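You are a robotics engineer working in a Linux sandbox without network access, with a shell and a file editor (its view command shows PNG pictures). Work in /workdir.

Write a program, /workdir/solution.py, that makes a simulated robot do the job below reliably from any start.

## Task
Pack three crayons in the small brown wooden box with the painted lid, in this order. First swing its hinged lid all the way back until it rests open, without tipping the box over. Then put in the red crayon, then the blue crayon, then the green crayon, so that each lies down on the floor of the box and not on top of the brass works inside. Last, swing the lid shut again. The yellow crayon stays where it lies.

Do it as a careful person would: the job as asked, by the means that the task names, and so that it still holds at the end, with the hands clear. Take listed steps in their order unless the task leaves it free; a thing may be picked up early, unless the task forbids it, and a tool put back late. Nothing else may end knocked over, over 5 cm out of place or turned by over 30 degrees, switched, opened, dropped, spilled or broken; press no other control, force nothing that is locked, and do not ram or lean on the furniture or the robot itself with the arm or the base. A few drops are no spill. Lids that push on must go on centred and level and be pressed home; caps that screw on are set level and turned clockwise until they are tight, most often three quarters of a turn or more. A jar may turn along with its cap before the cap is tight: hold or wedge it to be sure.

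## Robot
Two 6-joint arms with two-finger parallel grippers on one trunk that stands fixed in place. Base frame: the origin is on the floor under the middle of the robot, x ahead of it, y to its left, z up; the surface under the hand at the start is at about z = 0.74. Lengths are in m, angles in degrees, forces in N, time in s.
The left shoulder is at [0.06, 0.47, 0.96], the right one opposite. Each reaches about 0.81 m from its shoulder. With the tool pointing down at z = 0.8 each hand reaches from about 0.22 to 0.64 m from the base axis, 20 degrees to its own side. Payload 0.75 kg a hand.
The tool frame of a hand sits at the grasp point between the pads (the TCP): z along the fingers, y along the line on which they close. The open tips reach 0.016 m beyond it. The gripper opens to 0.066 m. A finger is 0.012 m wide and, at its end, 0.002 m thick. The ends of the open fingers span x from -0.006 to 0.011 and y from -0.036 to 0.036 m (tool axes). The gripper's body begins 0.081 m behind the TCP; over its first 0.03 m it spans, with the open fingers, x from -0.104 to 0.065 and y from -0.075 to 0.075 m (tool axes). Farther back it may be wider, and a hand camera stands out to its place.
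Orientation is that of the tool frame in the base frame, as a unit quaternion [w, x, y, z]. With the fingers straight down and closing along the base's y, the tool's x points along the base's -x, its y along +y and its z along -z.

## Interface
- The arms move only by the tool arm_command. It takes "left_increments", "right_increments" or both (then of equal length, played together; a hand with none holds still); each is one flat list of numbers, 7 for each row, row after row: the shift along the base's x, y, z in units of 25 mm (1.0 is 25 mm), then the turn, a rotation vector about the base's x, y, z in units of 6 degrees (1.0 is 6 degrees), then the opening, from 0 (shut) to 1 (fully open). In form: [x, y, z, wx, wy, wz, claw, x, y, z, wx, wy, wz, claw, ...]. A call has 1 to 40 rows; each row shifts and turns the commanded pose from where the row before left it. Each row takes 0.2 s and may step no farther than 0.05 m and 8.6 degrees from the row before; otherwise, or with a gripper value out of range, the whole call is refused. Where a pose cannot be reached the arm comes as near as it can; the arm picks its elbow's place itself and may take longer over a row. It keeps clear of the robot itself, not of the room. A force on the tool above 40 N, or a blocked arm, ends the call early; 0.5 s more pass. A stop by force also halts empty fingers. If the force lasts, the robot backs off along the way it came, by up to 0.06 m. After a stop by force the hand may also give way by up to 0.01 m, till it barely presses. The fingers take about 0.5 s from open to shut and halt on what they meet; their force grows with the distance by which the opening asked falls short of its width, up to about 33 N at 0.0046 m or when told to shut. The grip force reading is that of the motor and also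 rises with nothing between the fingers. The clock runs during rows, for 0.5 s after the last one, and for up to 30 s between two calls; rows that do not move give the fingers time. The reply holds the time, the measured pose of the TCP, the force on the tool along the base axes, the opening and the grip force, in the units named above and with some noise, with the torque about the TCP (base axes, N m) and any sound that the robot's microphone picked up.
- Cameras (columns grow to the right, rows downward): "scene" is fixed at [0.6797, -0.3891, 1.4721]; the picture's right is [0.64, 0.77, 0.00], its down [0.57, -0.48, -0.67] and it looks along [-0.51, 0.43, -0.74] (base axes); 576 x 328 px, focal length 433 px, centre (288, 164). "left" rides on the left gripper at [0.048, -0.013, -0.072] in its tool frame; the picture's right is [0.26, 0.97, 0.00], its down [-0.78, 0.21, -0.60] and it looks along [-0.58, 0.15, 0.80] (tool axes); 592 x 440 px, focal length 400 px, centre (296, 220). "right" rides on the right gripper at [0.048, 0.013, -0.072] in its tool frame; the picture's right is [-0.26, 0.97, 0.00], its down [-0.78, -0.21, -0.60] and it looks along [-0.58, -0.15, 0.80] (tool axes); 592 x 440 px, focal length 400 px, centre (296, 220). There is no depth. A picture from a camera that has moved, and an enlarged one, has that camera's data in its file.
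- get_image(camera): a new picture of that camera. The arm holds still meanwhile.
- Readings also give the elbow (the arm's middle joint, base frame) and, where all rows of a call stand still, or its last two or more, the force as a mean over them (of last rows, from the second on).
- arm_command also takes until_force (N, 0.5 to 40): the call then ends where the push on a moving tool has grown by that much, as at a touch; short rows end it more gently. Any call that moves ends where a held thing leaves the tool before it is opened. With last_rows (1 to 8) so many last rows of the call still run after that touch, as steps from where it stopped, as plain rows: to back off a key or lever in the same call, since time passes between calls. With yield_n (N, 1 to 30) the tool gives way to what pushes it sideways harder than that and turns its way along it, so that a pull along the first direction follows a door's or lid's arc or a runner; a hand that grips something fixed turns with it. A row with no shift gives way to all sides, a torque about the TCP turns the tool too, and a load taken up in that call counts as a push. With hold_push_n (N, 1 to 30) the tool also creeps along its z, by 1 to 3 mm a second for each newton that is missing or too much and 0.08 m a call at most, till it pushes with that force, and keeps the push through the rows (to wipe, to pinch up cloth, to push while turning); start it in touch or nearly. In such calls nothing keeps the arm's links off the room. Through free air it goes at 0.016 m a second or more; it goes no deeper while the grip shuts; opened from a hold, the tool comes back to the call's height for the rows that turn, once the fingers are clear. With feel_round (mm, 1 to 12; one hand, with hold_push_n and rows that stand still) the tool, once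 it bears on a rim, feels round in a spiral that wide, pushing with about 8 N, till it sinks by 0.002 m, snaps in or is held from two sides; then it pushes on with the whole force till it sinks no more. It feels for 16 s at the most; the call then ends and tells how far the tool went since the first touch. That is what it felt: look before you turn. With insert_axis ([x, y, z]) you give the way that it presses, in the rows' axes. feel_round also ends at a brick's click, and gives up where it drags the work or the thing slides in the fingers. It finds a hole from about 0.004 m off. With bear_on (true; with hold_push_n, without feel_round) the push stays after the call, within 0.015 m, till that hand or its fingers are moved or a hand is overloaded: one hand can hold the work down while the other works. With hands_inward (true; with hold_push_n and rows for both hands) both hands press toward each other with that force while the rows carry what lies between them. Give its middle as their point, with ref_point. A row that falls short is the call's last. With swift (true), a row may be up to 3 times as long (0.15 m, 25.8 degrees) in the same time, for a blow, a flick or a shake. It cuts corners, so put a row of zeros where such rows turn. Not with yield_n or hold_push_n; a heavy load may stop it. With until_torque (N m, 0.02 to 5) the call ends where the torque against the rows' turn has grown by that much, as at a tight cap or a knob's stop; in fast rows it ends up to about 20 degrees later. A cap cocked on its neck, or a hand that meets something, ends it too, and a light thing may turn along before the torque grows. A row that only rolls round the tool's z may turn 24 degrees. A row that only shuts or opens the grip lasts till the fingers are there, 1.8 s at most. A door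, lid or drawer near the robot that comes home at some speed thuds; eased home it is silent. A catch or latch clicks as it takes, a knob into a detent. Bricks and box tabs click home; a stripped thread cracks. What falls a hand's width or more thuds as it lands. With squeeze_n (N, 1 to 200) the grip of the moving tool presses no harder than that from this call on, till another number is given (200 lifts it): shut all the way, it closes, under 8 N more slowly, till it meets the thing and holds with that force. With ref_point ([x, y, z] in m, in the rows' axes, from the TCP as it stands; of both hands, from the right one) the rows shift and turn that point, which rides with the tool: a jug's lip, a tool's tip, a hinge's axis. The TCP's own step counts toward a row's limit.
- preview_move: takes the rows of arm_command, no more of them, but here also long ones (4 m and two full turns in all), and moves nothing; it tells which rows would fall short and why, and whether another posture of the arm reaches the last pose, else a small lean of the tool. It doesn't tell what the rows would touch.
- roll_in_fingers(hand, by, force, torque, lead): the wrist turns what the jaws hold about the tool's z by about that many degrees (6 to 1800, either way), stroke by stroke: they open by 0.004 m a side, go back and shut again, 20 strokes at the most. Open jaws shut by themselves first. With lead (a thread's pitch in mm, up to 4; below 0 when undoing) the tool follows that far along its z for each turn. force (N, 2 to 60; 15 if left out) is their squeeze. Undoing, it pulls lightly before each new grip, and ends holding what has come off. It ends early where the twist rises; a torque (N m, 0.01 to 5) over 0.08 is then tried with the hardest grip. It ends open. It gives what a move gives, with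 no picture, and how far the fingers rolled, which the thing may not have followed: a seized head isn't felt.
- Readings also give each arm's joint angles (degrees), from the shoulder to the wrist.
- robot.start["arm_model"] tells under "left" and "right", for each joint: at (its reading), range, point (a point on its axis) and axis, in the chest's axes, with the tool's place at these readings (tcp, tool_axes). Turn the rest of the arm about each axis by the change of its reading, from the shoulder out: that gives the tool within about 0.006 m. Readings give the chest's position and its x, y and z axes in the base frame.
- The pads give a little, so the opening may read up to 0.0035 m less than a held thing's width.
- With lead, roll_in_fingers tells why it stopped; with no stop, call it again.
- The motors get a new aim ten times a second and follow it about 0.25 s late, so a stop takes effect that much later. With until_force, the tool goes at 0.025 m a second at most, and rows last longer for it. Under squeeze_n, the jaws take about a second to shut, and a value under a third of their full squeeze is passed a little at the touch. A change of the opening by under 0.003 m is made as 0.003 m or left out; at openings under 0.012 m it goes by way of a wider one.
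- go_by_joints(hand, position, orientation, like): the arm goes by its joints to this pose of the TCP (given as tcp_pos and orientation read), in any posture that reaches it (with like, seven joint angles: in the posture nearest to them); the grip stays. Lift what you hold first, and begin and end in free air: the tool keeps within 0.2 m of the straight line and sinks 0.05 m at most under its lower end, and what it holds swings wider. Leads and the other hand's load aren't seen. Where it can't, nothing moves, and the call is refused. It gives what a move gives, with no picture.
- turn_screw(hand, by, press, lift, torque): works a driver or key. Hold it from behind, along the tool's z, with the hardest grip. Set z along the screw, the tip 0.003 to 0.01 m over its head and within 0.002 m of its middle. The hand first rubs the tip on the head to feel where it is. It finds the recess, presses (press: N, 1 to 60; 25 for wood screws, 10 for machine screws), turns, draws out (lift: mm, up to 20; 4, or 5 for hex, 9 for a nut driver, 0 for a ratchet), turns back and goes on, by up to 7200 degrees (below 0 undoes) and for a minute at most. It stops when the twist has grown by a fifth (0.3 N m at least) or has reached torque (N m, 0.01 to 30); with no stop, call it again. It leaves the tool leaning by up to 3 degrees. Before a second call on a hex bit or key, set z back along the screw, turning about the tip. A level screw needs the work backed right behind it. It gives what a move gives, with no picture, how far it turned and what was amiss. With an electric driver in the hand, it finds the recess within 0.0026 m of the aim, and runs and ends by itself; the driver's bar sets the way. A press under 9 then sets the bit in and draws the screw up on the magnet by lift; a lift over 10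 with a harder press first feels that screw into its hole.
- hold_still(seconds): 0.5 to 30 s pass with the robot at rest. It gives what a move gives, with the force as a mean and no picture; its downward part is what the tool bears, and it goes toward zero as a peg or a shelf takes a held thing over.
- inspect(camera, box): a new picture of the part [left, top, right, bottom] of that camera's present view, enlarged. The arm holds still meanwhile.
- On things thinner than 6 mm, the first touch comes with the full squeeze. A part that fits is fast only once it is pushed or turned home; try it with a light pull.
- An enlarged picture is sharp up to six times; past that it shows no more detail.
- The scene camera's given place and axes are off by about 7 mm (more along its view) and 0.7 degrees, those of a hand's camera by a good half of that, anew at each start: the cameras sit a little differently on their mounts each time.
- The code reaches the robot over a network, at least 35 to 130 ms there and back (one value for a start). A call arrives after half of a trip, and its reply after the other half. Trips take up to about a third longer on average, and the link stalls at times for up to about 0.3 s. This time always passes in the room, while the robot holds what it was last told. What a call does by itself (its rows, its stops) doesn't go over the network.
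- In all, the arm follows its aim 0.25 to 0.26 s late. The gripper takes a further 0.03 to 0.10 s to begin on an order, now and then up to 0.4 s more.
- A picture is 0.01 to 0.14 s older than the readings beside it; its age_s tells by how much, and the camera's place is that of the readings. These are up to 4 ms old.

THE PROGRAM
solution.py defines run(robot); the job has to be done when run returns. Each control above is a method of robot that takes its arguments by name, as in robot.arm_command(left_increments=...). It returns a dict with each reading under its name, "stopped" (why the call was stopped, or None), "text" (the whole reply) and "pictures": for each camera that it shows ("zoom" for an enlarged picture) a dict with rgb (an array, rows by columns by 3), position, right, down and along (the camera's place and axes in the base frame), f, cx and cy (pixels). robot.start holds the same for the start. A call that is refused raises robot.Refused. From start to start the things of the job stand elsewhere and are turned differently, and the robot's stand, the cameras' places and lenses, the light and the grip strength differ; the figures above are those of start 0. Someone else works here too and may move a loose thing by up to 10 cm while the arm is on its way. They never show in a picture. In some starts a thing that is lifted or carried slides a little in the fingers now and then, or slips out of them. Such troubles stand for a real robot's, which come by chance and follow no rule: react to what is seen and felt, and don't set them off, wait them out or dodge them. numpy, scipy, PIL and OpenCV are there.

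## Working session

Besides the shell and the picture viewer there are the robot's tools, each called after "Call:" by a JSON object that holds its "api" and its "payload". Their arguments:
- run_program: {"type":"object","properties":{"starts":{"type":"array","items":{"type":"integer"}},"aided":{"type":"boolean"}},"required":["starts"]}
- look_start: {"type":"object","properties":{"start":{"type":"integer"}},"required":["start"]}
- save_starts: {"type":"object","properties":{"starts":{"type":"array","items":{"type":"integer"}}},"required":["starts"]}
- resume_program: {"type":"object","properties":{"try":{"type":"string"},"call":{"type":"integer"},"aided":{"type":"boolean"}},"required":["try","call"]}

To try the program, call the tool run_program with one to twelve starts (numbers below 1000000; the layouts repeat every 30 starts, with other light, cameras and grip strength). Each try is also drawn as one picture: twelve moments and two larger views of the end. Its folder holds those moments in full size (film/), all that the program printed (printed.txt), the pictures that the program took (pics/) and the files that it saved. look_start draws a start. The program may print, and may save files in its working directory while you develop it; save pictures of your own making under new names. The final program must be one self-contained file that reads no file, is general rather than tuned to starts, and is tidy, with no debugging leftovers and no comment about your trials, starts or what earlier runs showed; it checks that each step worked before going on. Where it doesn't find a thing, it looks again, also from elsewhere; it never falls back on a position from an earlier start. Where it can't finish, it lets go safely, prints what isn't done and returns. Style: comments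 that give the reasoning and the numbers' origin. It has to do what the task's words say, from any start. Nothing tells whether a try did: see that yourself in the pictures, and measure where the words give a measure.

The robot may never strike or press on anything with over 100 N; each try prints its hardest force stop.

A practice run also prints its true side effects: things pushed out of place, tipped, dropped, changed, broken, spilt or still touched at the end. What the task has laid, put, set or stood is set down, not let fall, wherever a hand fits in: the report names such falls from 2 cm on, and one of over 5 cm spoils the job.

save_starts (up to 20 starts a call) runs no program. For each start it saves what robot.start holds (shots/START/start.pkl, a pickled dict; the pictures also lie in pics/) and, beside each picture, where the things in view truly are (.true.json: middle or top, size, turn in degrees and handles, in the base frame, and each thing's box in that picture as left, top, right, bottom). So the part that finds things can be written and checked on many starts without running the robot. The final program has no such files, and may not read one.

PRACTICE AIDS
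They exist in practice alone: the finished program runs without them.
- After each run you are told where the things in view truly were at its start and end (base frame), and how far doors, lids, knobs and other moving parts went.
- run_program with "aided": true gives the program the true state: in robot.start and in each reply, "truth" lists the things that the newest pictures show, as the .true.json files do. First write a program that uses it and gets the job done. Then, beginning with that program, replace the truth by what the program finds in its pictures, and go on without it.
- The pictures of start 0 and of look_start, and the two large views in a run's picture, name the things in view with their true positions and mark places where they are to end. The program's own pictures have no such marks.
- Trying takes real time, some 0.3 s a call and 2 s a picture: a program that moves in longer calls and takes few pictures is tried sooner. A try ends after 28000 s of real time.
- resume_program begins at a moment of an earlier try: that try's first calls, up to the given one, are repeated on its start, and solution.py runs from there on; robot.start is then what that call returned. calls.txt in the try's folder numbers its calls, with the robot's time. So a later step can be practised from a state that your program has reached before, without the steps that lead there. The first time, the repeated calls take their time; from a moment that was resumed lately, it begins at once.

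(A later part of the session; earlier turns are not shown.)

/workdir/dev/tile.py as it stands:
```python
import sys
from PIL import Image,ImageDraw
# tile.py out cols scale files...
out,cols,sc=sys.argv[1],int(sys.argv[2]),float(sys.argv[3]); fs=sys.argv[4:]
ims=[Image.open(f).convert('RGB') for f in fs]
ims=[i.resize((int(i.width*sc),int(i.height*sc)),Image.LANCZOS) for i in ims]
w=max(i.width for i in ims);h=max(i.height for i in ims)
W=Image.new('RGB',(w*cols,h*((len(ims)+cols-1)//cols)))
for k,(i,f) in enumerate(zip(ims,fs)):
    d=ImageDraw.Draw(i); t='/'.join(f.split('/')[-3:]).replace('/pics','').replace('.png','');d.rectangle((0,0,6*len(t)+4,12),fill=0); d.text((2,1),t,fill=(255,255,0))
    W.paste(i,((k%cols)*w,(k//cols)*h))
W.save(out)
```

View /workdir/tmp/a.png

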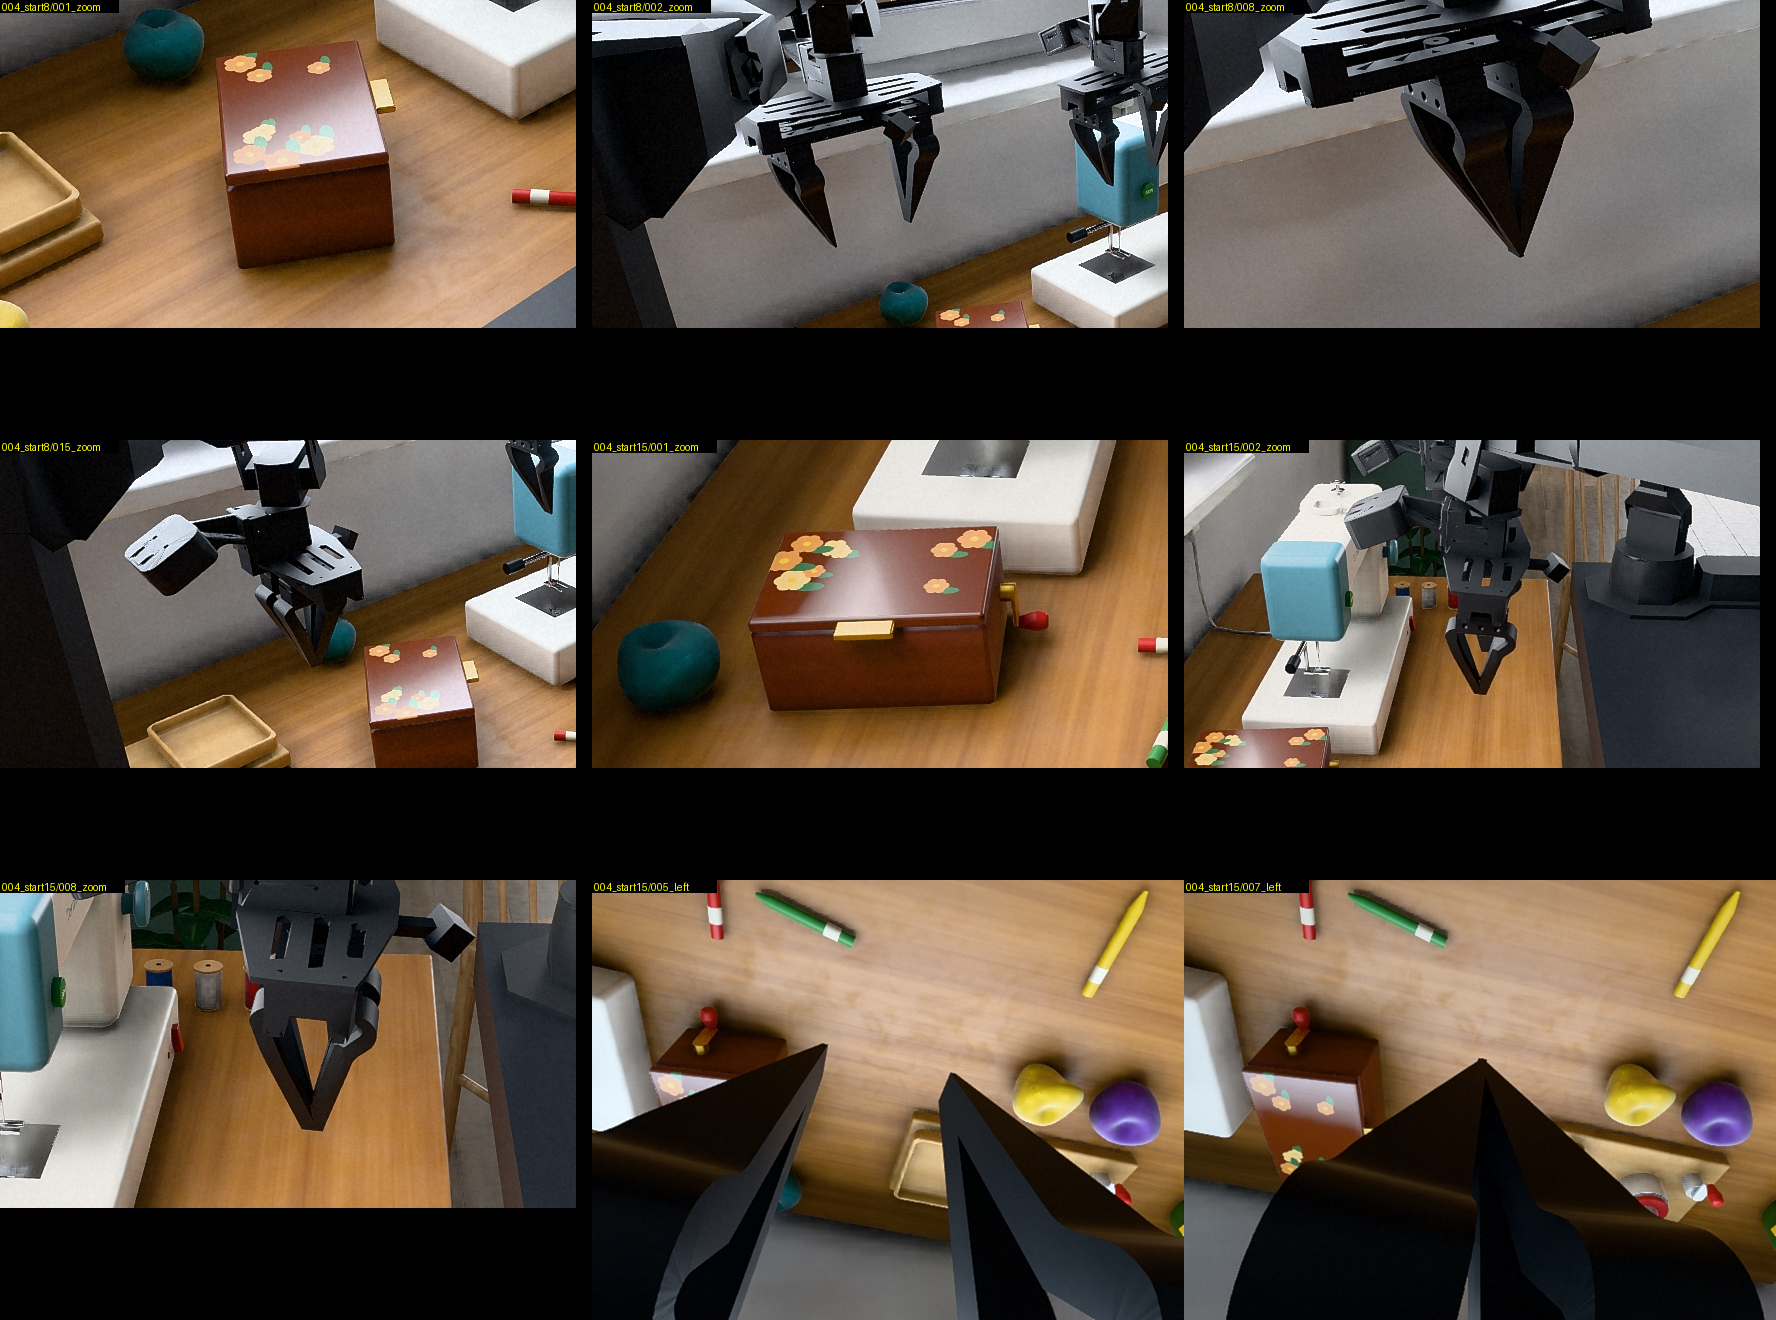

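```bash
cd /workdir; cat > dev/lib0.py <<'E'
import numpy as np, pickle
from scipy.spatial.transform import Rotation as Rot
def quat(q): return Rot.from_quat([q[1],q[2],q[3],q[0]]).as_matrix()
def rv(v): return Rot.from_rotvec(v).as_matrix()
def logR(R): return Rot.from_matrix(R).as_rotvec()
def unit(v): v=np.asarray(v,float); return v/np.linalg.norm(v)
def Rz(a): return rv([0,0,a])
def Ry(a): return rv([0,a,0])
def Rx(a): return rv([a,0,0])
DOWN=np.diag([-1.,1,-1]); D=np.pi/180
def proj(p,X):
    d=np.asarray(X)-p['position']; z=d@p['along']
    return np.stack([p['cx']+p['f']*(d@p['right'])/z, p['cy']+p['f']*(d@p['down'])/z],-1), z
class Bot:
    def __init__(s,robot):
        s.r=robot; s.o=robot.start; s.log=[]
        s.cmd={h:s.pose(h) for h in('left','right')}; s.g={h:s.o[h+'_grip_width']/0.066 for h in s.cmd}
        s.g={h:min(1,max(0,v)) for h,v in s.g.items()}
        s.sc=robot.start['pictures'].get('scene')
    def pose(s,h): return np.array(s.o[h+'_tcp_pos']),quat(s.o[h+'_orientation'])
    def path(s,h,poses,g=None,step=0.03,astep=7,still=0,**kw):
        p,R=s.cmd[h]; rows=[]
        if g is not None: s.g[h]=g
        for P,Q in poses:
            w=logR(Q@R.T); n=max(1,int(np.ceil(max(np.linalg.norm(P-p)/step,np.linalg.norm(w)/D/astep))))
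            rows+=[list((P-p)/n/0.025)+list(w/n/D/6)+[s.g[h]]]*n; p,R=np.array(P),Q
        rows+=[[0]*6+[s.g[h]]]*still
        s.cmd[h]=(p,R)
        for i in range(0,len(rows),40):
            s.o=s.r.arm_command(**{h+'_increments':[float(x) for r in rows[i:i+40] for x in r]},**kw)
            s.log.append(dict(k='move',h=h,cmd=(p,R),o={k:v for k,v in s.o.items() if k!='pictures'}))
            if s.o['stopped']:
                print('STOP',s.o['stopped']); s.cmd[h]=s.pose(h); break
        P,Q=s.pose(h)
        extra=[l for l in s.o['text'].split('\n') if not l.startswith(('left_','right_','chest','time','left joints','right joints'))]
        print(f"t={s.o['time']} {h} at {P} err {np.round((P-p)*1000,1)} {np.round(logR(Q@R.T)/D,1)} F {s.o[h+'_contact_force']} w {s.o[h+'_grip_width']} gf {s.o[h+'_gripper_force']} q {s.o[h+'_joint angles']}",extra)
    def go(s,h,P,Q,**kw): s.path(h,[(np.array(P,float),Q)],**kw)
    def fine(s,h,P,Q,n=3,tol=0.001):
        for i in range(n):
            p,R=s.pose(h)
            if np.linalg.norm(P-p)<tol: break
            s.go(h,s.cmd[h][0]+P-p,Q@R.T@s.cmd[h][1],still=1)
    def pic(s,c):
        o=s.r.get_image(camera=c); p=o['pictures'][c]
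        s.log.append(dict(k='pic',c=c,p=p,truth=o.get('truth'),o={k:v for k,v in s.o.items() if k!='pictures'})); return p
    def zoom(s,X,r):
        (u,v),z=proj(s.sc,X); h=r*s.sc['f']/z
        o=s.r.inspect(camera='scene',box=[max(0,int(u-h)),max(0,int(v-h)),min(576,int(u+h)),min(328,int(v+h))]); p=o['pictures']['zoom']
        s.log.append(dict(k='pic',c='zoom',p=p,truth=o.get('truth'),o={k:v for k,v in s.o.items() if k!='pictures'}))
        if o.get('truth'): print('   ',[(t['name'][10:],t['centre'],t.get('now',t.get('yaw')),t.get('tilt')) for t in o['truth'] if t['name'] in('music box','music box lid')])
        return p
    def save(s): pickle.dump(s.log,open('log.pkl','wb'))
def truebox(T):
    b=[t for t in T if t['name']=='music box'][0]; l=[t for t in T if t['name']=='music box lid'][0]
    return np.array([*b['centre'][:2],0.74]),Rz(b['yaw']*D)
E
cat > solution.py <<'E'
import sys; sys.path.insert(0,'/workdir/dev')
from lib0 import *
def run(robot):
    b=Bot(robot); c,B=truebox(robot.start['truth'])
    b.go('right',[0.25,-0.35,1.1],DOWN)
    h='left'
    # reach boundary
    p,R=b.cmd[h]
    for r in (0.585,0.59,0.595,0.6,0.603,0.606,0.61,0.62):
        P=np.array([0.06,0.47,0.8])+r*np.array([0.7071,-0.7071,0])
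        o=robot.preview_move(left_increments=[*map(float,(P-p)/0.025),*map(float,logR(DOWN@R.T)/D/6),1]); print(r,o['text'])
    rng=np.random.default_rng(0)
    look=unit([-0.58,0.15,0.8])*1+unit([0.78,-0.21,0.6])*0.15; look=unit(look); camp=np.array([0.048,-0.013,-0.072])
    out=unit(np.r_[(c-[0.06,0.47,0])[:2],0]); side=np.cross(out,[0,0,1])
    for yaw,tilt,dist in [(0,0,.3),(0,0,.24),(-45,0,.24),(-45,0,.32),(-90,0,.26),(-135,20,.26),(-90,20,.26),(-45,20,.3),(0,20,.26),(45,20,.26),(45,35,.26),(90,35,.26),(0,0,.24),(-45,-20,.24)]:
        Q=rv(side*tilt*D)@Rz(yaw*D)@DOWN
        P=c+[0,0,0.08]-Q@(look*dist+camp)
        b.go(h,P,Q,still=2); b.pic(h)
    b.zoom(c+[0,0,0.04],0.11)
    b.save()
E
```

```text
(no output)
```

Call:
{"api": "run_program", "payload": {"starts": [4,11,22], "aided": true}}

```text
start 4: the program ran to its end; ended at 36 s after 38 calls; force stops 0; side effects: none; picture: runs/005_start4/film.png
truly, at the start (base frame, m): music box lid middle [0.447, 0.082, 0.816], turned to -0.0 degrees (shut 0.0, open 100.0); wax crayon middle [0.398, -0.167, 0.745], turned 112.0 degrees; music box middle [0.447, 0.083, 0.775], turned 3.0 degrees; wax crayon middle [0.314, 0.154, 0.745], turned -17.0 degrees; wax crayon middle [0.381, -0.013, 0.745], turned -67.0 degrees; sewing run button middle [0.555, -0.26, 0.93], slid to -0.0 (shut 0.0, open 0.003); sewing needle bar middle [0.604, -0.255, 0.875], slid to 0.0004 (shut 0.0, open 0.022); presser foot middle [0.621, -0.214, 0.858], slid to 0.0003 (shut 0.0, open 0.016); wax crayon middle [0.38, 0.27, 0.745], turned 90.0 degrees; music box crank middle [0.542, 0.105, 0.769], turned to -0.0 degrees (shut 0.0, open 360.0); wool ball middle [0.533, 0.274, 0.764], turned 91.0 degrees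; sewing machine middle [0.602, -0.365, 0.876], turned -90.0 degrees
truly, at the end (base frame, m): music box lid middle [0.447, 0.082, 0.816], turned to -0.0 degrees (shut 0.0, open 100.0); wax crayon middle [0.398, -0.167, 0.745], turned 112.0 degrees; music box middle [0.447, 0.083, 0.775], turned 3.0 degrees; wax crayon middle [0.314, 0.154, 0.745], turned -17.0 degrees; wax crayon middle [0.381, -0.013, 0.745], turned -67.0 degrees; music box crank middle [0.542, 0.105, 0.769], turned to -0.0 degrees (shut 0.0, open 360.0); wax crayon middle [0.38, 0.27, 0.745], turned 90.0 degrees; wool ball middle [0.533, 0.274, 0.764], turned 91.0 degrees; sewing run button middle [0.555, -0.26, 0.93], slid to -0.0 (shut 0.0, open 0.003); wool ball middle [0.532, 0.368, 0.767], turned 90.0 degrees; presser foot middle [0.621, -0.214, 0.858], slid to 0.0003 (shut 0.0, open 0.016); stitch dial middle [0.535, -0.515, 0.9], turned to 0.0 degrees (shut 0.0, open 180.0); wool winder middle [0.68, 0.295, 0.765], turned -90.0 degrees; winder cone middle [0.68, 0.35, 0.825], turned to 0.0 degrees (shut 0.0, open 360.0); wool ball middle [0.78, -0.001, 0.767], turned 90.0 degrees; wool winder crank middle [0.628, 0.405, 0.795], turned to 0.0 degrees (shut 0.0, open 360.0)
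truly, parts that move: music box lid turns from 0 (shut) to 100 (open) degrees: -0 at the start, -0 to -0 on the way, -0 at the end; sewing run button slides from 0 (shut) to 3 (open) mm: -0 at the start, -0 to -0 on the way, -0 at the end; sewing needle bar slides from 0 (shut) to 22 (open) mm: 0.4 at the start, 0.4 to 0.4 on the way, 0.4 at the end; presser foot slides from 0 (shut) to 16 (open) mm: 0.3 at the start, 0.3 to 0.3 on the way, 0.3 at the end; music box crank turns from 0 (shut) to 360 (open) degrees: -0 at the start, -0 to -0 on the way, -0 at the end; winder cone turns from 0 (shut) to 360 (open) degrees: 0 at the start, 0 to 0 on the way, 0 at the end; wool winder crank turns from 0 (shut) to 360 (open) degrees: 0 at the start, 0 to 0 on the way, 0 at the end; stitch dial turns from 0 (shut) to 180 (open) degrees: 0 at the start, 0 to 0 on the way, 0 at the end
ees about the base axes)
t=5.2 left at [0.3542 0.065  1.0132] err [-3.   4.3  1. ] [0.2 0.1 0.1] F [-13.1, 18.5, -6.9] w 0.0659 gf 0.1 q [54.1, 30.2, 0.0, 55.2, 0.0, 94.9, 54.1] []
t=6.9 left at [0.3822 0.0686 0.9636] err [-2.6  0.8  4.3] [-0.5 -0.6  0.1] F [1.2, -3.3, 6.3] w 0.0659 gf 0.1 q [51.3, 32.9, 0.0, 60.2, 0.0, 86.3, 51.4] []
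t=9.3 left at [0.3904 0.118  0.945 ] err [ -1.9   1.8 -14.3] [1.3 1.8 0.2] F [15.8, -18.2, 1.3] w 0.0659 gf 0.1 q [46.6, 28.4, 0.0, 71.4, 0.5, 82.4, 1.7] []
t=11.0 left at [0.3622 0.1356 1.0144] err [  2.6   0.  -15.4] [0.9 1.5 0.2] F [10.3, -9.4, -0.7] w 0.0659 gf 0.1 q [47.7, 19.6, 0.0, 72.0, 0.5, 90.1, 2.8] []
t=13.5 left at [0.4256 0.1565 0.9778] err [-3.8  2.1  0.9] [-0.   1.5  0.2] F [-17.9, 13.3, -6.1] w 0.0659 gf 0.1 q [40.2, 26.4, 0.0, 68.4, 0.9, 86.4, -49.7] []
t=16.2 left at [0.4457 0.1836 0.9499] err [ -2.2   0.5 -11.6] [ 1.5  3.2 -0.3] F [15.2, -11.5, 0.5] w 0.0659 gf 0.0 q [35.0, 15.8, 0.0, 92.0, 4.7, 56.1, -102.1] []
t=18.7 left at [0.393  0.1917 0.937 ] err [-1.2  2.  -9. ] [ 1.   2.7 -0.8] F [14.5, -9.3, 0.7] w 0.0659 gf 0.1 q [38.4, 7.9, 0.0, 105.9, 4.2, 49.1, -54.4] []
t=21.1 left at [0.3243 0.1757 0.9639] err [-0.9  2.3 -6. ] [ 0.6  1.2 -0.4] F [12.3, -10.8, 0.5] w 0.0659 gf 0.0 q [48.4, -1.5, 0.0, 112.7, -0.8, 50.0, 3.4] []
t=23.6 left at [0.3374 0.107  0.956 ] err [-1.9  5.2  1.5] [-0.1 -0.1 -0.4] F [-7.9, 13.0, -3.0] w 0.0659 gf 0.1 q [53.9, 9.3, 0.0, 100.8, -3.8, 50.1, 55.4] []
t=26.1 left at [0.3678 0.0643 0.9734] err [-2.4  5.5 -0.1] [ 0.6 -0.5  0.2] F [-7.8, 14.2, -2.2] w 0.0659 gf 0.1 q [54.3, 18.1, 0.0, 84.6, -4.6, 57.9, 101.0] []
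t=27.8 left at [0.3435 0.0897 0.9474] err [  0.5   3.7 -11.2] [1.8 0.5 0.5] F [10.2, -13.9, -1.1] w 0.0659 gf 0.0 q [56.3, 7.6, 0.0, 109.1, -13.9, 31.3, 111.3] []
t=30.3 left at [0.3878 0.087  0.9846] err [-5.1  3.7 -0. ] [ 1.1 -0.2  0. ] F [-9.8, 12.0, -3.2] w 0.0659 gf 0.0 q [51.1, 9.5, 0.0, 99.3, -7.0, 37.4, 145.2] []
t=34.2 left at [0.3819 0.0727 0.9593] err [-2.9  4.9 -0. ] [-0.2  0.1  0.3] F [-15.1, 18.6, -5.6] w 0.0659 gf 0.1 q [50.9, 32.6, 0.0, 61.5, 0.3, 85.8, 51.1] []
t=36.0 left at [0.4098 0.0781 0.9677] err [-18.8  -1.8  -4.5] [-3.  -6.3 15.5] F [-10.3, 10.8, -1.4] w 0.0659 gf 0.2 q [47.2, 55.7, 0.0, 18.3, 3.0, 118.9, 19.1] ['left hand out of reach, approached as far as the arm can: row 6 (row 6: joint 5 at its end (1 is at the shoulder); short by 0.005 m and 5.0 degrees)']
    [('lid', [0.447, 0.082, 0.816], -0.0, None), ('', [0.447, 0.083, 0.775], 3.0, 0)]

start 11: the program ran to its end; ended at 37 s after 38 calls; force stops 0; side effects: none; picture: runs/005_start11/film.png
truly, at the start (base frame, m): music box lid middle [0.493, 0.111, 0.816], turned to -0.0 degrees (shut 0.0, open 100.0); wax crayon middle [0.341, -0.172, 0.745], turned 160.0 degrees; music box middle [0.494, 0.112, 0.775], turned -25.0 degrees; wax crayon middle [0.288, 0.188, 0.745], turned 8.0 degrees; wax crayon middle [0.3, -0.005, 0.745], turned -91.0 degrees; sewing run button middle [0.555, -0.26, 0.93], slid to -0.0 (shut 0.0, open 0.003); sewing needle bar middle [0.604, -0.255, 0.875], slid to 0.0004 (shut 0.0, open 0.022); presser foot middle [0.621, -0.214, 0.858], slid to 0.0003 (shut 0.0, open 0.016); wax crayon middle [0.38, 0.27, 0.745], turned 90.0 degrees; music box crank middle [0.589, 0.088, 0.769], turned to -0.0 degrees (shut 0.0, open 360.0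); wool ball middle [0.533, 0.274, 0.764], turned 91.0 degrees; wool ball middle [0.531, 0.368, 0.767], turned 90.0 degrees; sewing machine middle [0.603, -0.365, 0.876], turned -90.0 degrees
truly, at the end (base frame, m): music box lid middle [0.493, 0.111, 0.816], turned to -0.0 degrees (shut 0.0, open 100.0); wax crayon middle [0.341, -0.172, 0.745], turned 160.0 degrees; music box middle [0.494, 0.112, 0.775], turned -25.0 degrees; wax crayon middle [0.288, 0.188, 0.745], turned 8.0 degrees; wax crayon middle [0.3, -0.005, 0.745], turned -91.0 degrees; music box crank middle [0.589, 0.088, 0.769], turned to -0.0 degrees (shut 0.0, open 360.0); wool ball middle [0.533, 0.274, 0.764], turned 91.0 degrees; wax crayon middle [0.38, 0.27, 0.745], turned 90.0 degrees; wool ball middle [0.531, 0.368, 0.767], turned 90.0 degrees; sewing run button middle [0.555, -0.26, 0.93], slid to -0.0 (shut 0.0, open 0.003); wool winder middle [0.68, 0.295, 0.765], turned -90.0 degrees; presser foot middle [0.621, -0.214, 0.858], slid to 0.0003 (shut 0.0, open 0.016); stitch dial middle [0.535, -0.515, 0.9], turned to 0.0 degrees (shut 0.0, open 180.0); wool ball middle [0.78, -0.001, 0.767], turned 90.0 degrees; sewing machine middle [0.603, -0.365, 0.876], turned -90.0 degrees; sewing machine switch middle [0.506, -0.515, 0.77], turned to -10.0 degrees (shut -10.0, open 10.0)
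truly, parts that move: music box lid turns from 0 (shut) to 100 (open) degrees: -0 at the start, -0 to -0 on the way, -0 at the end; sewing run button slides from 0 (shut) to 3 (open) mm: -0 at the start, -0 to -0 on the way, -0 at the end; sewing needle bar slides from 0 (shut) to 22 (open) mm: 0.4 at the start, 0.4 to 0.4 on the way, 0.4 at the end; presser foot slides from 0 (shut) to 16 (open) mm: 0.3 at the start, 0.3 to 0.3 on the way, 0.3 at the end; music box crank turns from 0 (shut) to 360 (open) degrees: -0 at the start, -0 to -0 on the way, -0 at the end; winder cone turns from 0 (shut) to 360 (open) degrees: 0 at the start, 0 to 0 on the way, 0 at the end; wool winder crank turns from 0 (shut) to 360 (open) degrees: 0 at the start, 0 to 0 on the way, 0 at the end; sewing machine switch turns from -10 (shut) to 10 (open) degrees: -10 at the start, -10 to -10 on the way, -10 at the end
y [-30.0, 0.0, 0.0] degrees about the base axes)
t=5.6 left at [0.3994 0.0912 1.0144] err [-4.8  1.5  2.2] [-0.1  0.   0.1] F [-17.7, 18.2, -8.8] w 0.066 gf 0.1 q [48.1, 32.2, 0.0, 51.8, 0.1, 96.1, 48.1] []
t=7.3 left at [0.4303 0.0988 0.9642] err [-1.5  2.   4.9] [-0.3 -0.2  0.1] F [1.9, -3.3, 7.4] w 0.066 gf 0.1 q [45.0, 35.6, 0.0, 55.4, 0.1, 88.6, 45.1] []
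t=9.8 left at [0.4367 0.1449 0.9424] err [ -2.6  -0.3 -16.9] [ 0.9  2.1 -0.1] F [18.1, -15.7, 1.4] w 0.066 gf 0.0 q [40.5, 31.7, 0.0, 66.3, 0.8, 84.2, -4.8] []
t=11.6 left at [0.4097 0.1639 1.0151] err [  3.1  -0.7 -14.7] [ 1.   2.3 -0.1] F [4.6, -3.5, -4.9] w 0.066 gf 0.1 q [40.9, 23.2, 0.0, 66.4, 0.8, 92.8, -4.2] []
t=14.1 left at [0.4726 0.1844 0.9781] err [-3.8  1.   1.2] [ 0.3  1.9 -0.2] F [-18.6, 11.2, -3.7] w 0.066 gf 0.0 q [34.4, 31.7, 0.0, 59.5, 0.8, 90.6, -55.8] []
t=16.8 left at [0.4895 0.2097 0.9518] err [ -1.6   1.1 -12. ] [ 1.7  3.1 -0.4] F [17.3, -10.1, 1.1] w 0.066 gf 0.1 q [29.8, 19.7, 0.0, 85.6, 4.1, 58.6, -107.1] []
t=19.3 left at [0.4369 0.2182 0.937 ] err [ -0.9   2.9 -10.3] [ 0.6  2.8 -0.4] F [15.3, -8.9, -0.7] w 0.066 gf 0.1 q [32.2, 11.3, 0.0, 101.2, 4.5, 50.5, -60.3] []
t=21.9 left at [0.3696 0.1994 0.9626] err [ 1.2  1.4 -6.7] [ 0.   1.5 -0.3] F [11.8, -9.2, -1.2] w 0.066 gf 0.0 q [40.9, 1.4, 0.0, 109.5, 0.7, 50.4, -4.7] []
t=24.4 left at [0.3799 0.1307 0.9542] err [-3.4  3.8  1.7] [-0.5 -0.  -0.2] F [-7.4, 10.2, -1.3] w 0.066 gf 0.0 q [47.7, 10.9, 0.0, 98.9, -3.2, 50.1, 49.2] []
t=27.0 left at [0.4111 0.0861 0.9721] err [-2.9  2.4  1. ] [ 0.7 -0.7  0.1] F [-11.2, 14.4, -4.0] w 0.066 gf 0.2 q [49.1, 20.2, 0.0, 81.6, -4.8, 58.6, 95.8] []
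t=28.7 left at [0.3826 0.1096 0.9432] err [ -2.4   2.  -11.5] [1.5 0.6 0.6] F [11.7, -13.1, -0.9] w 0.066 gf 0.1 q [51.2, 9.6, 0.0, 107.5, -14.5, 30.9, 106.8] []
t=31.2 left at [0.4296 0.1071 0.9832] err [-4.3  2.4  0.8] [ 1.6 -0.2  0.1] F [-11.3, 9.7, -3.0] w 0.066 gf 0.0 q [46.5, 12.2, 0.0, 95.8, -8.3, 38.5, 141.0] []
t=35.1 left at [0.4321 0.0992 0.9614] err [0.3 2.4 2.1] [-0.6 -0.1  0.3] F [-16.8, 18.2, -5.1] w 0.066 gf 0.1 q [44.8, 35.8, 0.0, 55.6, 0.4, 88.2, 45.0] []
t=36.9 left at [0.4547 0.1048 0.9694] err [-24.3  -7.7  -3.2] [-4.1 -9.7 22.3] F [0.4, -1.0, 3.2] w 0.066 gf 0.1 q [41.7, 56.9, 0.0, 15.2, 3.4, 117.0, 20.6] ['left hand out of reach, approached as far as the arm can: row 5 (row 5: the arm is stretched; short by 0.007 m and 6.0 degrees)']
    [('lid', [0.493, 0.111, 0.816], -0.0, None), ('', [0.494, 0.112, 0.775], -25.0, 0)]

start 22: the program ran to its end; ended at 37 s after 38 calls; force stops 0; side effects: none; picture: runs/005_start22/film.png
truly, at the start (base frame, m): music box lid middle [0.428, 0.103, 0.816], turned to -0.0 degrees (shut 0.0, open 100.0); wax crayon middle [0.333, -0.116, 0.745], turned -38.0 degrees; music box middle [0.429, 0.103, 0.775], turned -102.0 degrees; wax crayon middle [0.301, 0.149, 0.745], turned 22.0 degrees; wax crayon middle [0.341, -0.033, 0.745], turned -68.0 degrees; sewing run button middle [0.505, -0.21, 0.93], slid to -0.0 (shut 0.0, open 0.003); music box crank middle [0.426, 0.005, 0.769], turned to -0.0 degrees (shut 0.0, open 360.0); presser foot middle [0.571, -0.164, 0.858], slid to 0.0003 (shut 0.0, open 0.016); wax crayon middle [0.33, 0.32, 0.745], turned 90.0 degrees; wool ball middle [0.483, 0.324, 0.764], turned 91.0 degrees; wool ball middle [0.481, 0.418, 0.767], turned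 90.0 degrees; sewing machine middle [0.553, -0.315, 0.876], turned -90.0 degrees
truly, at the end (base frame, m): music box lid middle [0.428, 0.103, 0.816], turned to -0.0 degrees (shut 0.0, open 100.0); wax crayon middle [0.333, -0.116, 0.745], turned -38.0 degrees; music box middle [0.429, 0.103, 0.775], turned -102.0 degrees; wax crayon middle [0.341, -0.033, 0.745], turned -68.0 degrees; music box crank middle [0.426, 0.005, 0.769], turned to -0.0 degrees (shut 0.0, open 360.0); wool ball middle [0.483, 0.324, 0.764], turned 91.0 degrees; sewing run button middle [0.505, -0.21, 0.93], slid to -0.0 (shut 0.0, open 0.003); presser foot middle [0.571, -0.164, 0.858], slid to 0.0003 (shut 0.0, open 0.016); stitch dial middle [0.485, -0.465, 0.9], turned to 0.0 degrees (shut 0.0, open 180.0); bobbin winder middle [0.56, -0.44, 1.014], slid to 0.0 (shut 0.0, open 0.02); wool ball middle [0.73, 0.049, 0.767], turned 90.0 degrees; sewing hand wheel middle [0.56, -0.533, 0.945], turned to 0.0 degrees (shut 0.0, open 360.0); wool winder middle [0.63, 0.345, 0.765], turned -90.0 degrees; sewing machine middle [0.553, -0.315, 0.876], turned -90.0 degrees; winder cone middle [0.63, 0.4, 0.825], turned to 0.0 degrees (shut 0.0, open 360.0); sewing machine switch middle [0.456, -0.465, 0.77], turned to -10.0 degrees (shut -10.0, open 10.0)
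truly, parts that move: music box lid turns from 0 (shut) to 100 (open) degrees: -0 at the start, -0 to -0 on the way, -0 at the end; sewing run button slides from 0 (shut) to 3 (open) mm: -0 at the start, -0 to -0 on the way, -0 at the end; music box crank turns from 0 (shut) to 360 (open) degrees: -0 at the start, -0 to -0 on the way, -0 at the end; presser foot slides from 0 (shut) to 16 (open) mm: 0.3 at the start, 0.3 to 0.3 on the way, 0.3 at the end; bobbin winder slides from 0 (shut) to 20 (open) mm: 0 at the start, 0 to 0 on the way, 0 at the end; winder cone turns from 0 (shut) to 360 (open) degrees: 0 at the start, 0 to 0 on the way, 0 at the end; wool winder crank turns from 0 (shut) to 360 (open) degrees: 0 at the start, 0 to 0 on the way, 0 at the end; sewing needle bar slides from 0 (shut) to 22 (open) mm: 0.4 at the start, 0.4 to 0.4 on the way, 0.4 at the end
its end (1 is at the shoulder); short by 0.019 m and 0.0 degrees; no clear posture reaches the last pose from here; it does with the tool turned by [-30.0, 0.0, 0.0] degrees about the base axes)
t=5.2 left at [0.3379 0.0849 1.0125] err [-1.3  4.2  0.3] [0.3 0.1 0.2] F [-9.7, 15.3, -4.8] w 0.066 gf 0.1 q [54.2, 24.0, 0.0, 65.6, -0.1, 90.9, 54.3] []
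t=6.9 left at [0.365  0.0881 0.9645] err [-1.8  0.3  5.2] [-0.3 -0.5  0. ] F [1.7, -2.8, 6.0] w 0.066 gf 0.1 q [51.4, 26.9, 0.0, 70.1, -0.1, 82.4, 51.4] []
t=9.4 left at [0.3725 0.1357 0.9461] err [ -1.8  -0.5 -13.2] [1.  1.7 0.1] F [13.3, -15.7, 0.0] w 0.066 gf 0.1 q [46.7, 23.0, 0.0, 80.0, 0.6, 79.0, 1.6] []
t=11.0 left at [0.3418 0.1559 1.0166] err [  0.2   0.3 -13.2] [1.2 1.9 0.1] F [2.4, -0.5, -7.8] w 0.066 gf 0.2 q [47.8, 13.9, 0.0, 80.0, 0.6, 88.1, 2.8] []
t=13.4 left at [0.4079 0.1764 0.9775] err [-3.5  2.   0.6] [-0.   1.6  0.2] F [-13.8, 9.6, -2.4] w 0.066 gf 0.0 q [39.7, 20.9, 0.0, 77.1, 1.1, 83.3, -50.3] []
t=16.1 left at [0.4287 0.2032 0.9515] err [ -1.    0.2 -10. ] [ 1.7  2.8 -0.2] F [13.4, -10.7, 0.1] w 0.066 gf 0.0 q [34.2, 11.0, 0.0, 98.6, 4.7, 54.0, -103.1] []
t=18.6 left at [0.3755 0.2113 0.9391] err [-0.6  1.7 -6.9] [ 0.5  2.4 -0.3] F [12.7, -8.5, -0.3] w 0.066 gf 0.0 q [37.7, 3.0, 0.0, 112.1, 4.7, 47.3, -55.2] []
t=21.0 left at [0.3083 0.1941 0.9665] err [ 1.3  0.8 -3.4] [-0.   0.9 -0.5] F [10.6, -9.5, -1.1] w 0.066 gf 0.1 q [48.2, -6.4, 0.0, 117.8, -0.4, 49.2, 3.1] []
t=23.5 left at [0.3196 0.1257 0.9556] err [-1.6  4.   1.2] [-0.1 -0.2  0.1] F [-6.4, 11.3, -2.8] w 0.066 gf 0.1 q [54.6, 4.8, 0.0, 106.9, -4.5, 48.5, 57.0] []
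t=25.9 left at [0.3507 0.0828 0.9741] err [-1.4  4.1  0.7] [ 0.7 -0.4  0.3] F [-9.2, 14.3, -3.7] w 0.066 gf 0.1 q [54.9, 13.4, 0.0, 91.3, -5.1, 56.0, 102.1] []
t=27.6 left at [0.3248 0.1069 0.9504] err [-0.1  1.1 -8.1] [2.  0.2 0.7] F [8.3, -11.6, -1.1] w 0.066 gf 0.0 q [57.6, 3.3, 0.0, 114.3, -16.2, 30.9, 114.4] []
t=30.0 left at [0.371  0.1058 0.9846] err [-3.7  2.7  0. ] [ 1.3 -0.2  0.5] F [-8.8, 10.6, -3.2] w 0.066 gf 0.0 q [51.6, 5.1, 0.0, 105.0, -8.2, 36.3, 146.8] []
t=33.9 left at [0.3644 0.0913 0.9602] err [-2.4  3.5  0.9] [ 0.  -0.1  0.3] F [-2.9, 5.0, 1.8] w 0.066 gf 0.1 q [51.2, 26.8, 0.0, 71.0, 0.0, 82.2, 51.6] []
t=36.5 left at [0.4106 0.0938 0.9689] err [-0.1 -6.2 -3.3] [-2.6 -2.1  2.2] F [-11.1, 10.2, -10.0] w 0.066 gf 0.1 q [46.4, 57.7, 0.0, 14.9, 1.8, 124.1, 4.3] []
    [('lid', [0.428, 0.103, 0.816], -0.0, None), ('', [0.429, 0.103, 0.775], -102.0, 0)]
```

```bash
cd /workdir; ls runs
```

```text
002_start1
004_start15
004_start8
005_start11
005_start22
005_start4
```

```bash
cd /workdir; head -10 runs/005_start4/printed.txt | cut -c1-250; python3 dev/tile.py tmp/a.png 4 0.75 runs/005_start4/pics/0[0-9][0-9]_left.png runs/005_start4/pics/*zoom.png
```

```text
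t=2.4 right at [ 0.2532 -0.3472  1.1057] err [3.2 2.8 5.7] [ 0.3 -0.3  0.1] F [8.9, 6.0, 6.4] w 0.0659 gf 0.1 q [32.3, -24.2, 0.0, 105.1, 0.1, 98.7, 32.2] []
0.585 every row is in reach
0.59 every row is in reach
0.595 every row is in reach
0.6 every row is in reach
0.603 every row is in reach
0.606 every row is in reach
0.61 every row is in reach
0.62 left hand would fall short: row 1 (row 1: joint 2 at its end (1 is at the shoulder); short by 0.019 m and 0.0 degrees; no clear posture reaches the last pose from here; it does with the tool turned by [-30.0, 0.0, 0.0] degrees about the base axe
t=5.2 left at [0.3542 0.065  1.0132] err [-3.   4.3  1. ] [0.2 0.1 0.1] F [-13.1, 18.5, -6.9] w 0.0659 gf 0.1 q [54.1, 30.2, 0.0, 55.2, 0.0, 94.9, 54.1] []
```

View /workdir/tmp/a.png

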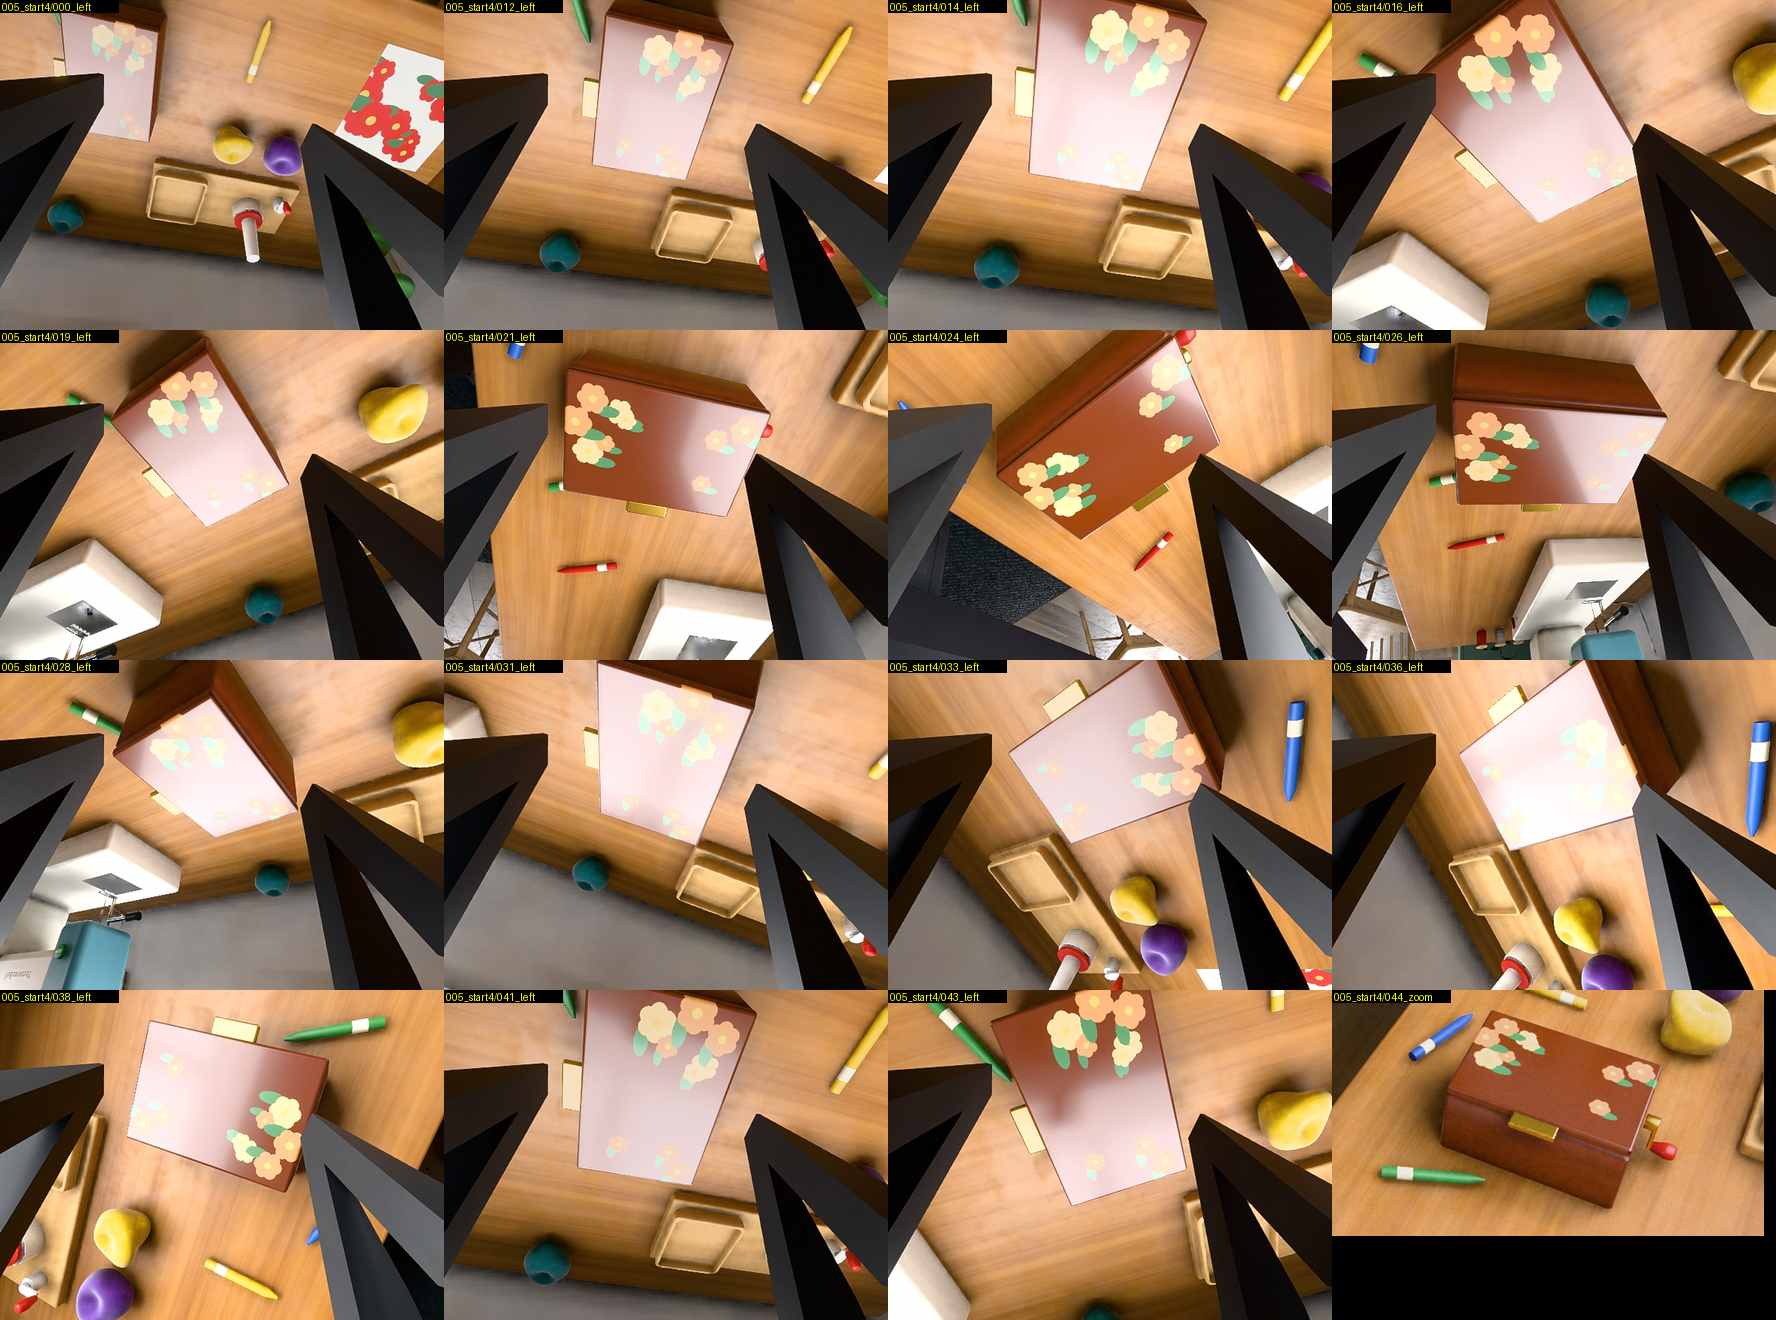

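```bash
cd /workdir; cat > dev/ov0.py <<'E'
import sys; sys.path.insert(0,'dev')
from lib0 import *
import cv2,json
from PIL import Image
def boxedges(lo,hi):
    import itertools
    c=np.array(list(itertools.product(*zip(lo,hi))))
    return [(c[i],c[j]) for i in range(8) for j in range(i) if (c[i]!=c[j]).sum()==1]
E=boxedges([-.08,-.055,0],[.08,.055,.07])+boxedges([-.08,-.056,.071],[.08,.055,.081])+boxedges([-.019,-.072,.073],[.019,-.056,.079])
run=sys.argv[1]; s=int(run.split('start')[1])
c,B=truebox(json.load(open(f'shots/{s%30}/pics/000_scene.true.json'))['things'])
L=[l for l in pickle.load(open(run+'/log.pkl','rb')) if l['k']=='pic']
ims=[]
for l in [L[i] for i in (0,1,3,4,5,7,9,11,14)]:
    p=l['p']; im=np.zeros((440,592,3),np.uint8); im[:p['rgb'].shape[0],:p['rgb'].shape[1]]=p['rgb']
    for a,b in E:
        uv,_=proj(p,np.array([c+B@a,c+B@b])); cv2.line(im,tuple((uv[0]*16).astype(int)),tuple((uv[1]*16).astype(int)),(0,255,255),1,cv2.LINE_AA,4)
    ims.append(im)
Image.fromarray(np.vstack([np.hstack(ims[i:i+3]) for i in (0,3,6)])).save('tmp/a.png')
E
python3 dev/ov0.py runs/005_start4
```

```text
(no output)
```

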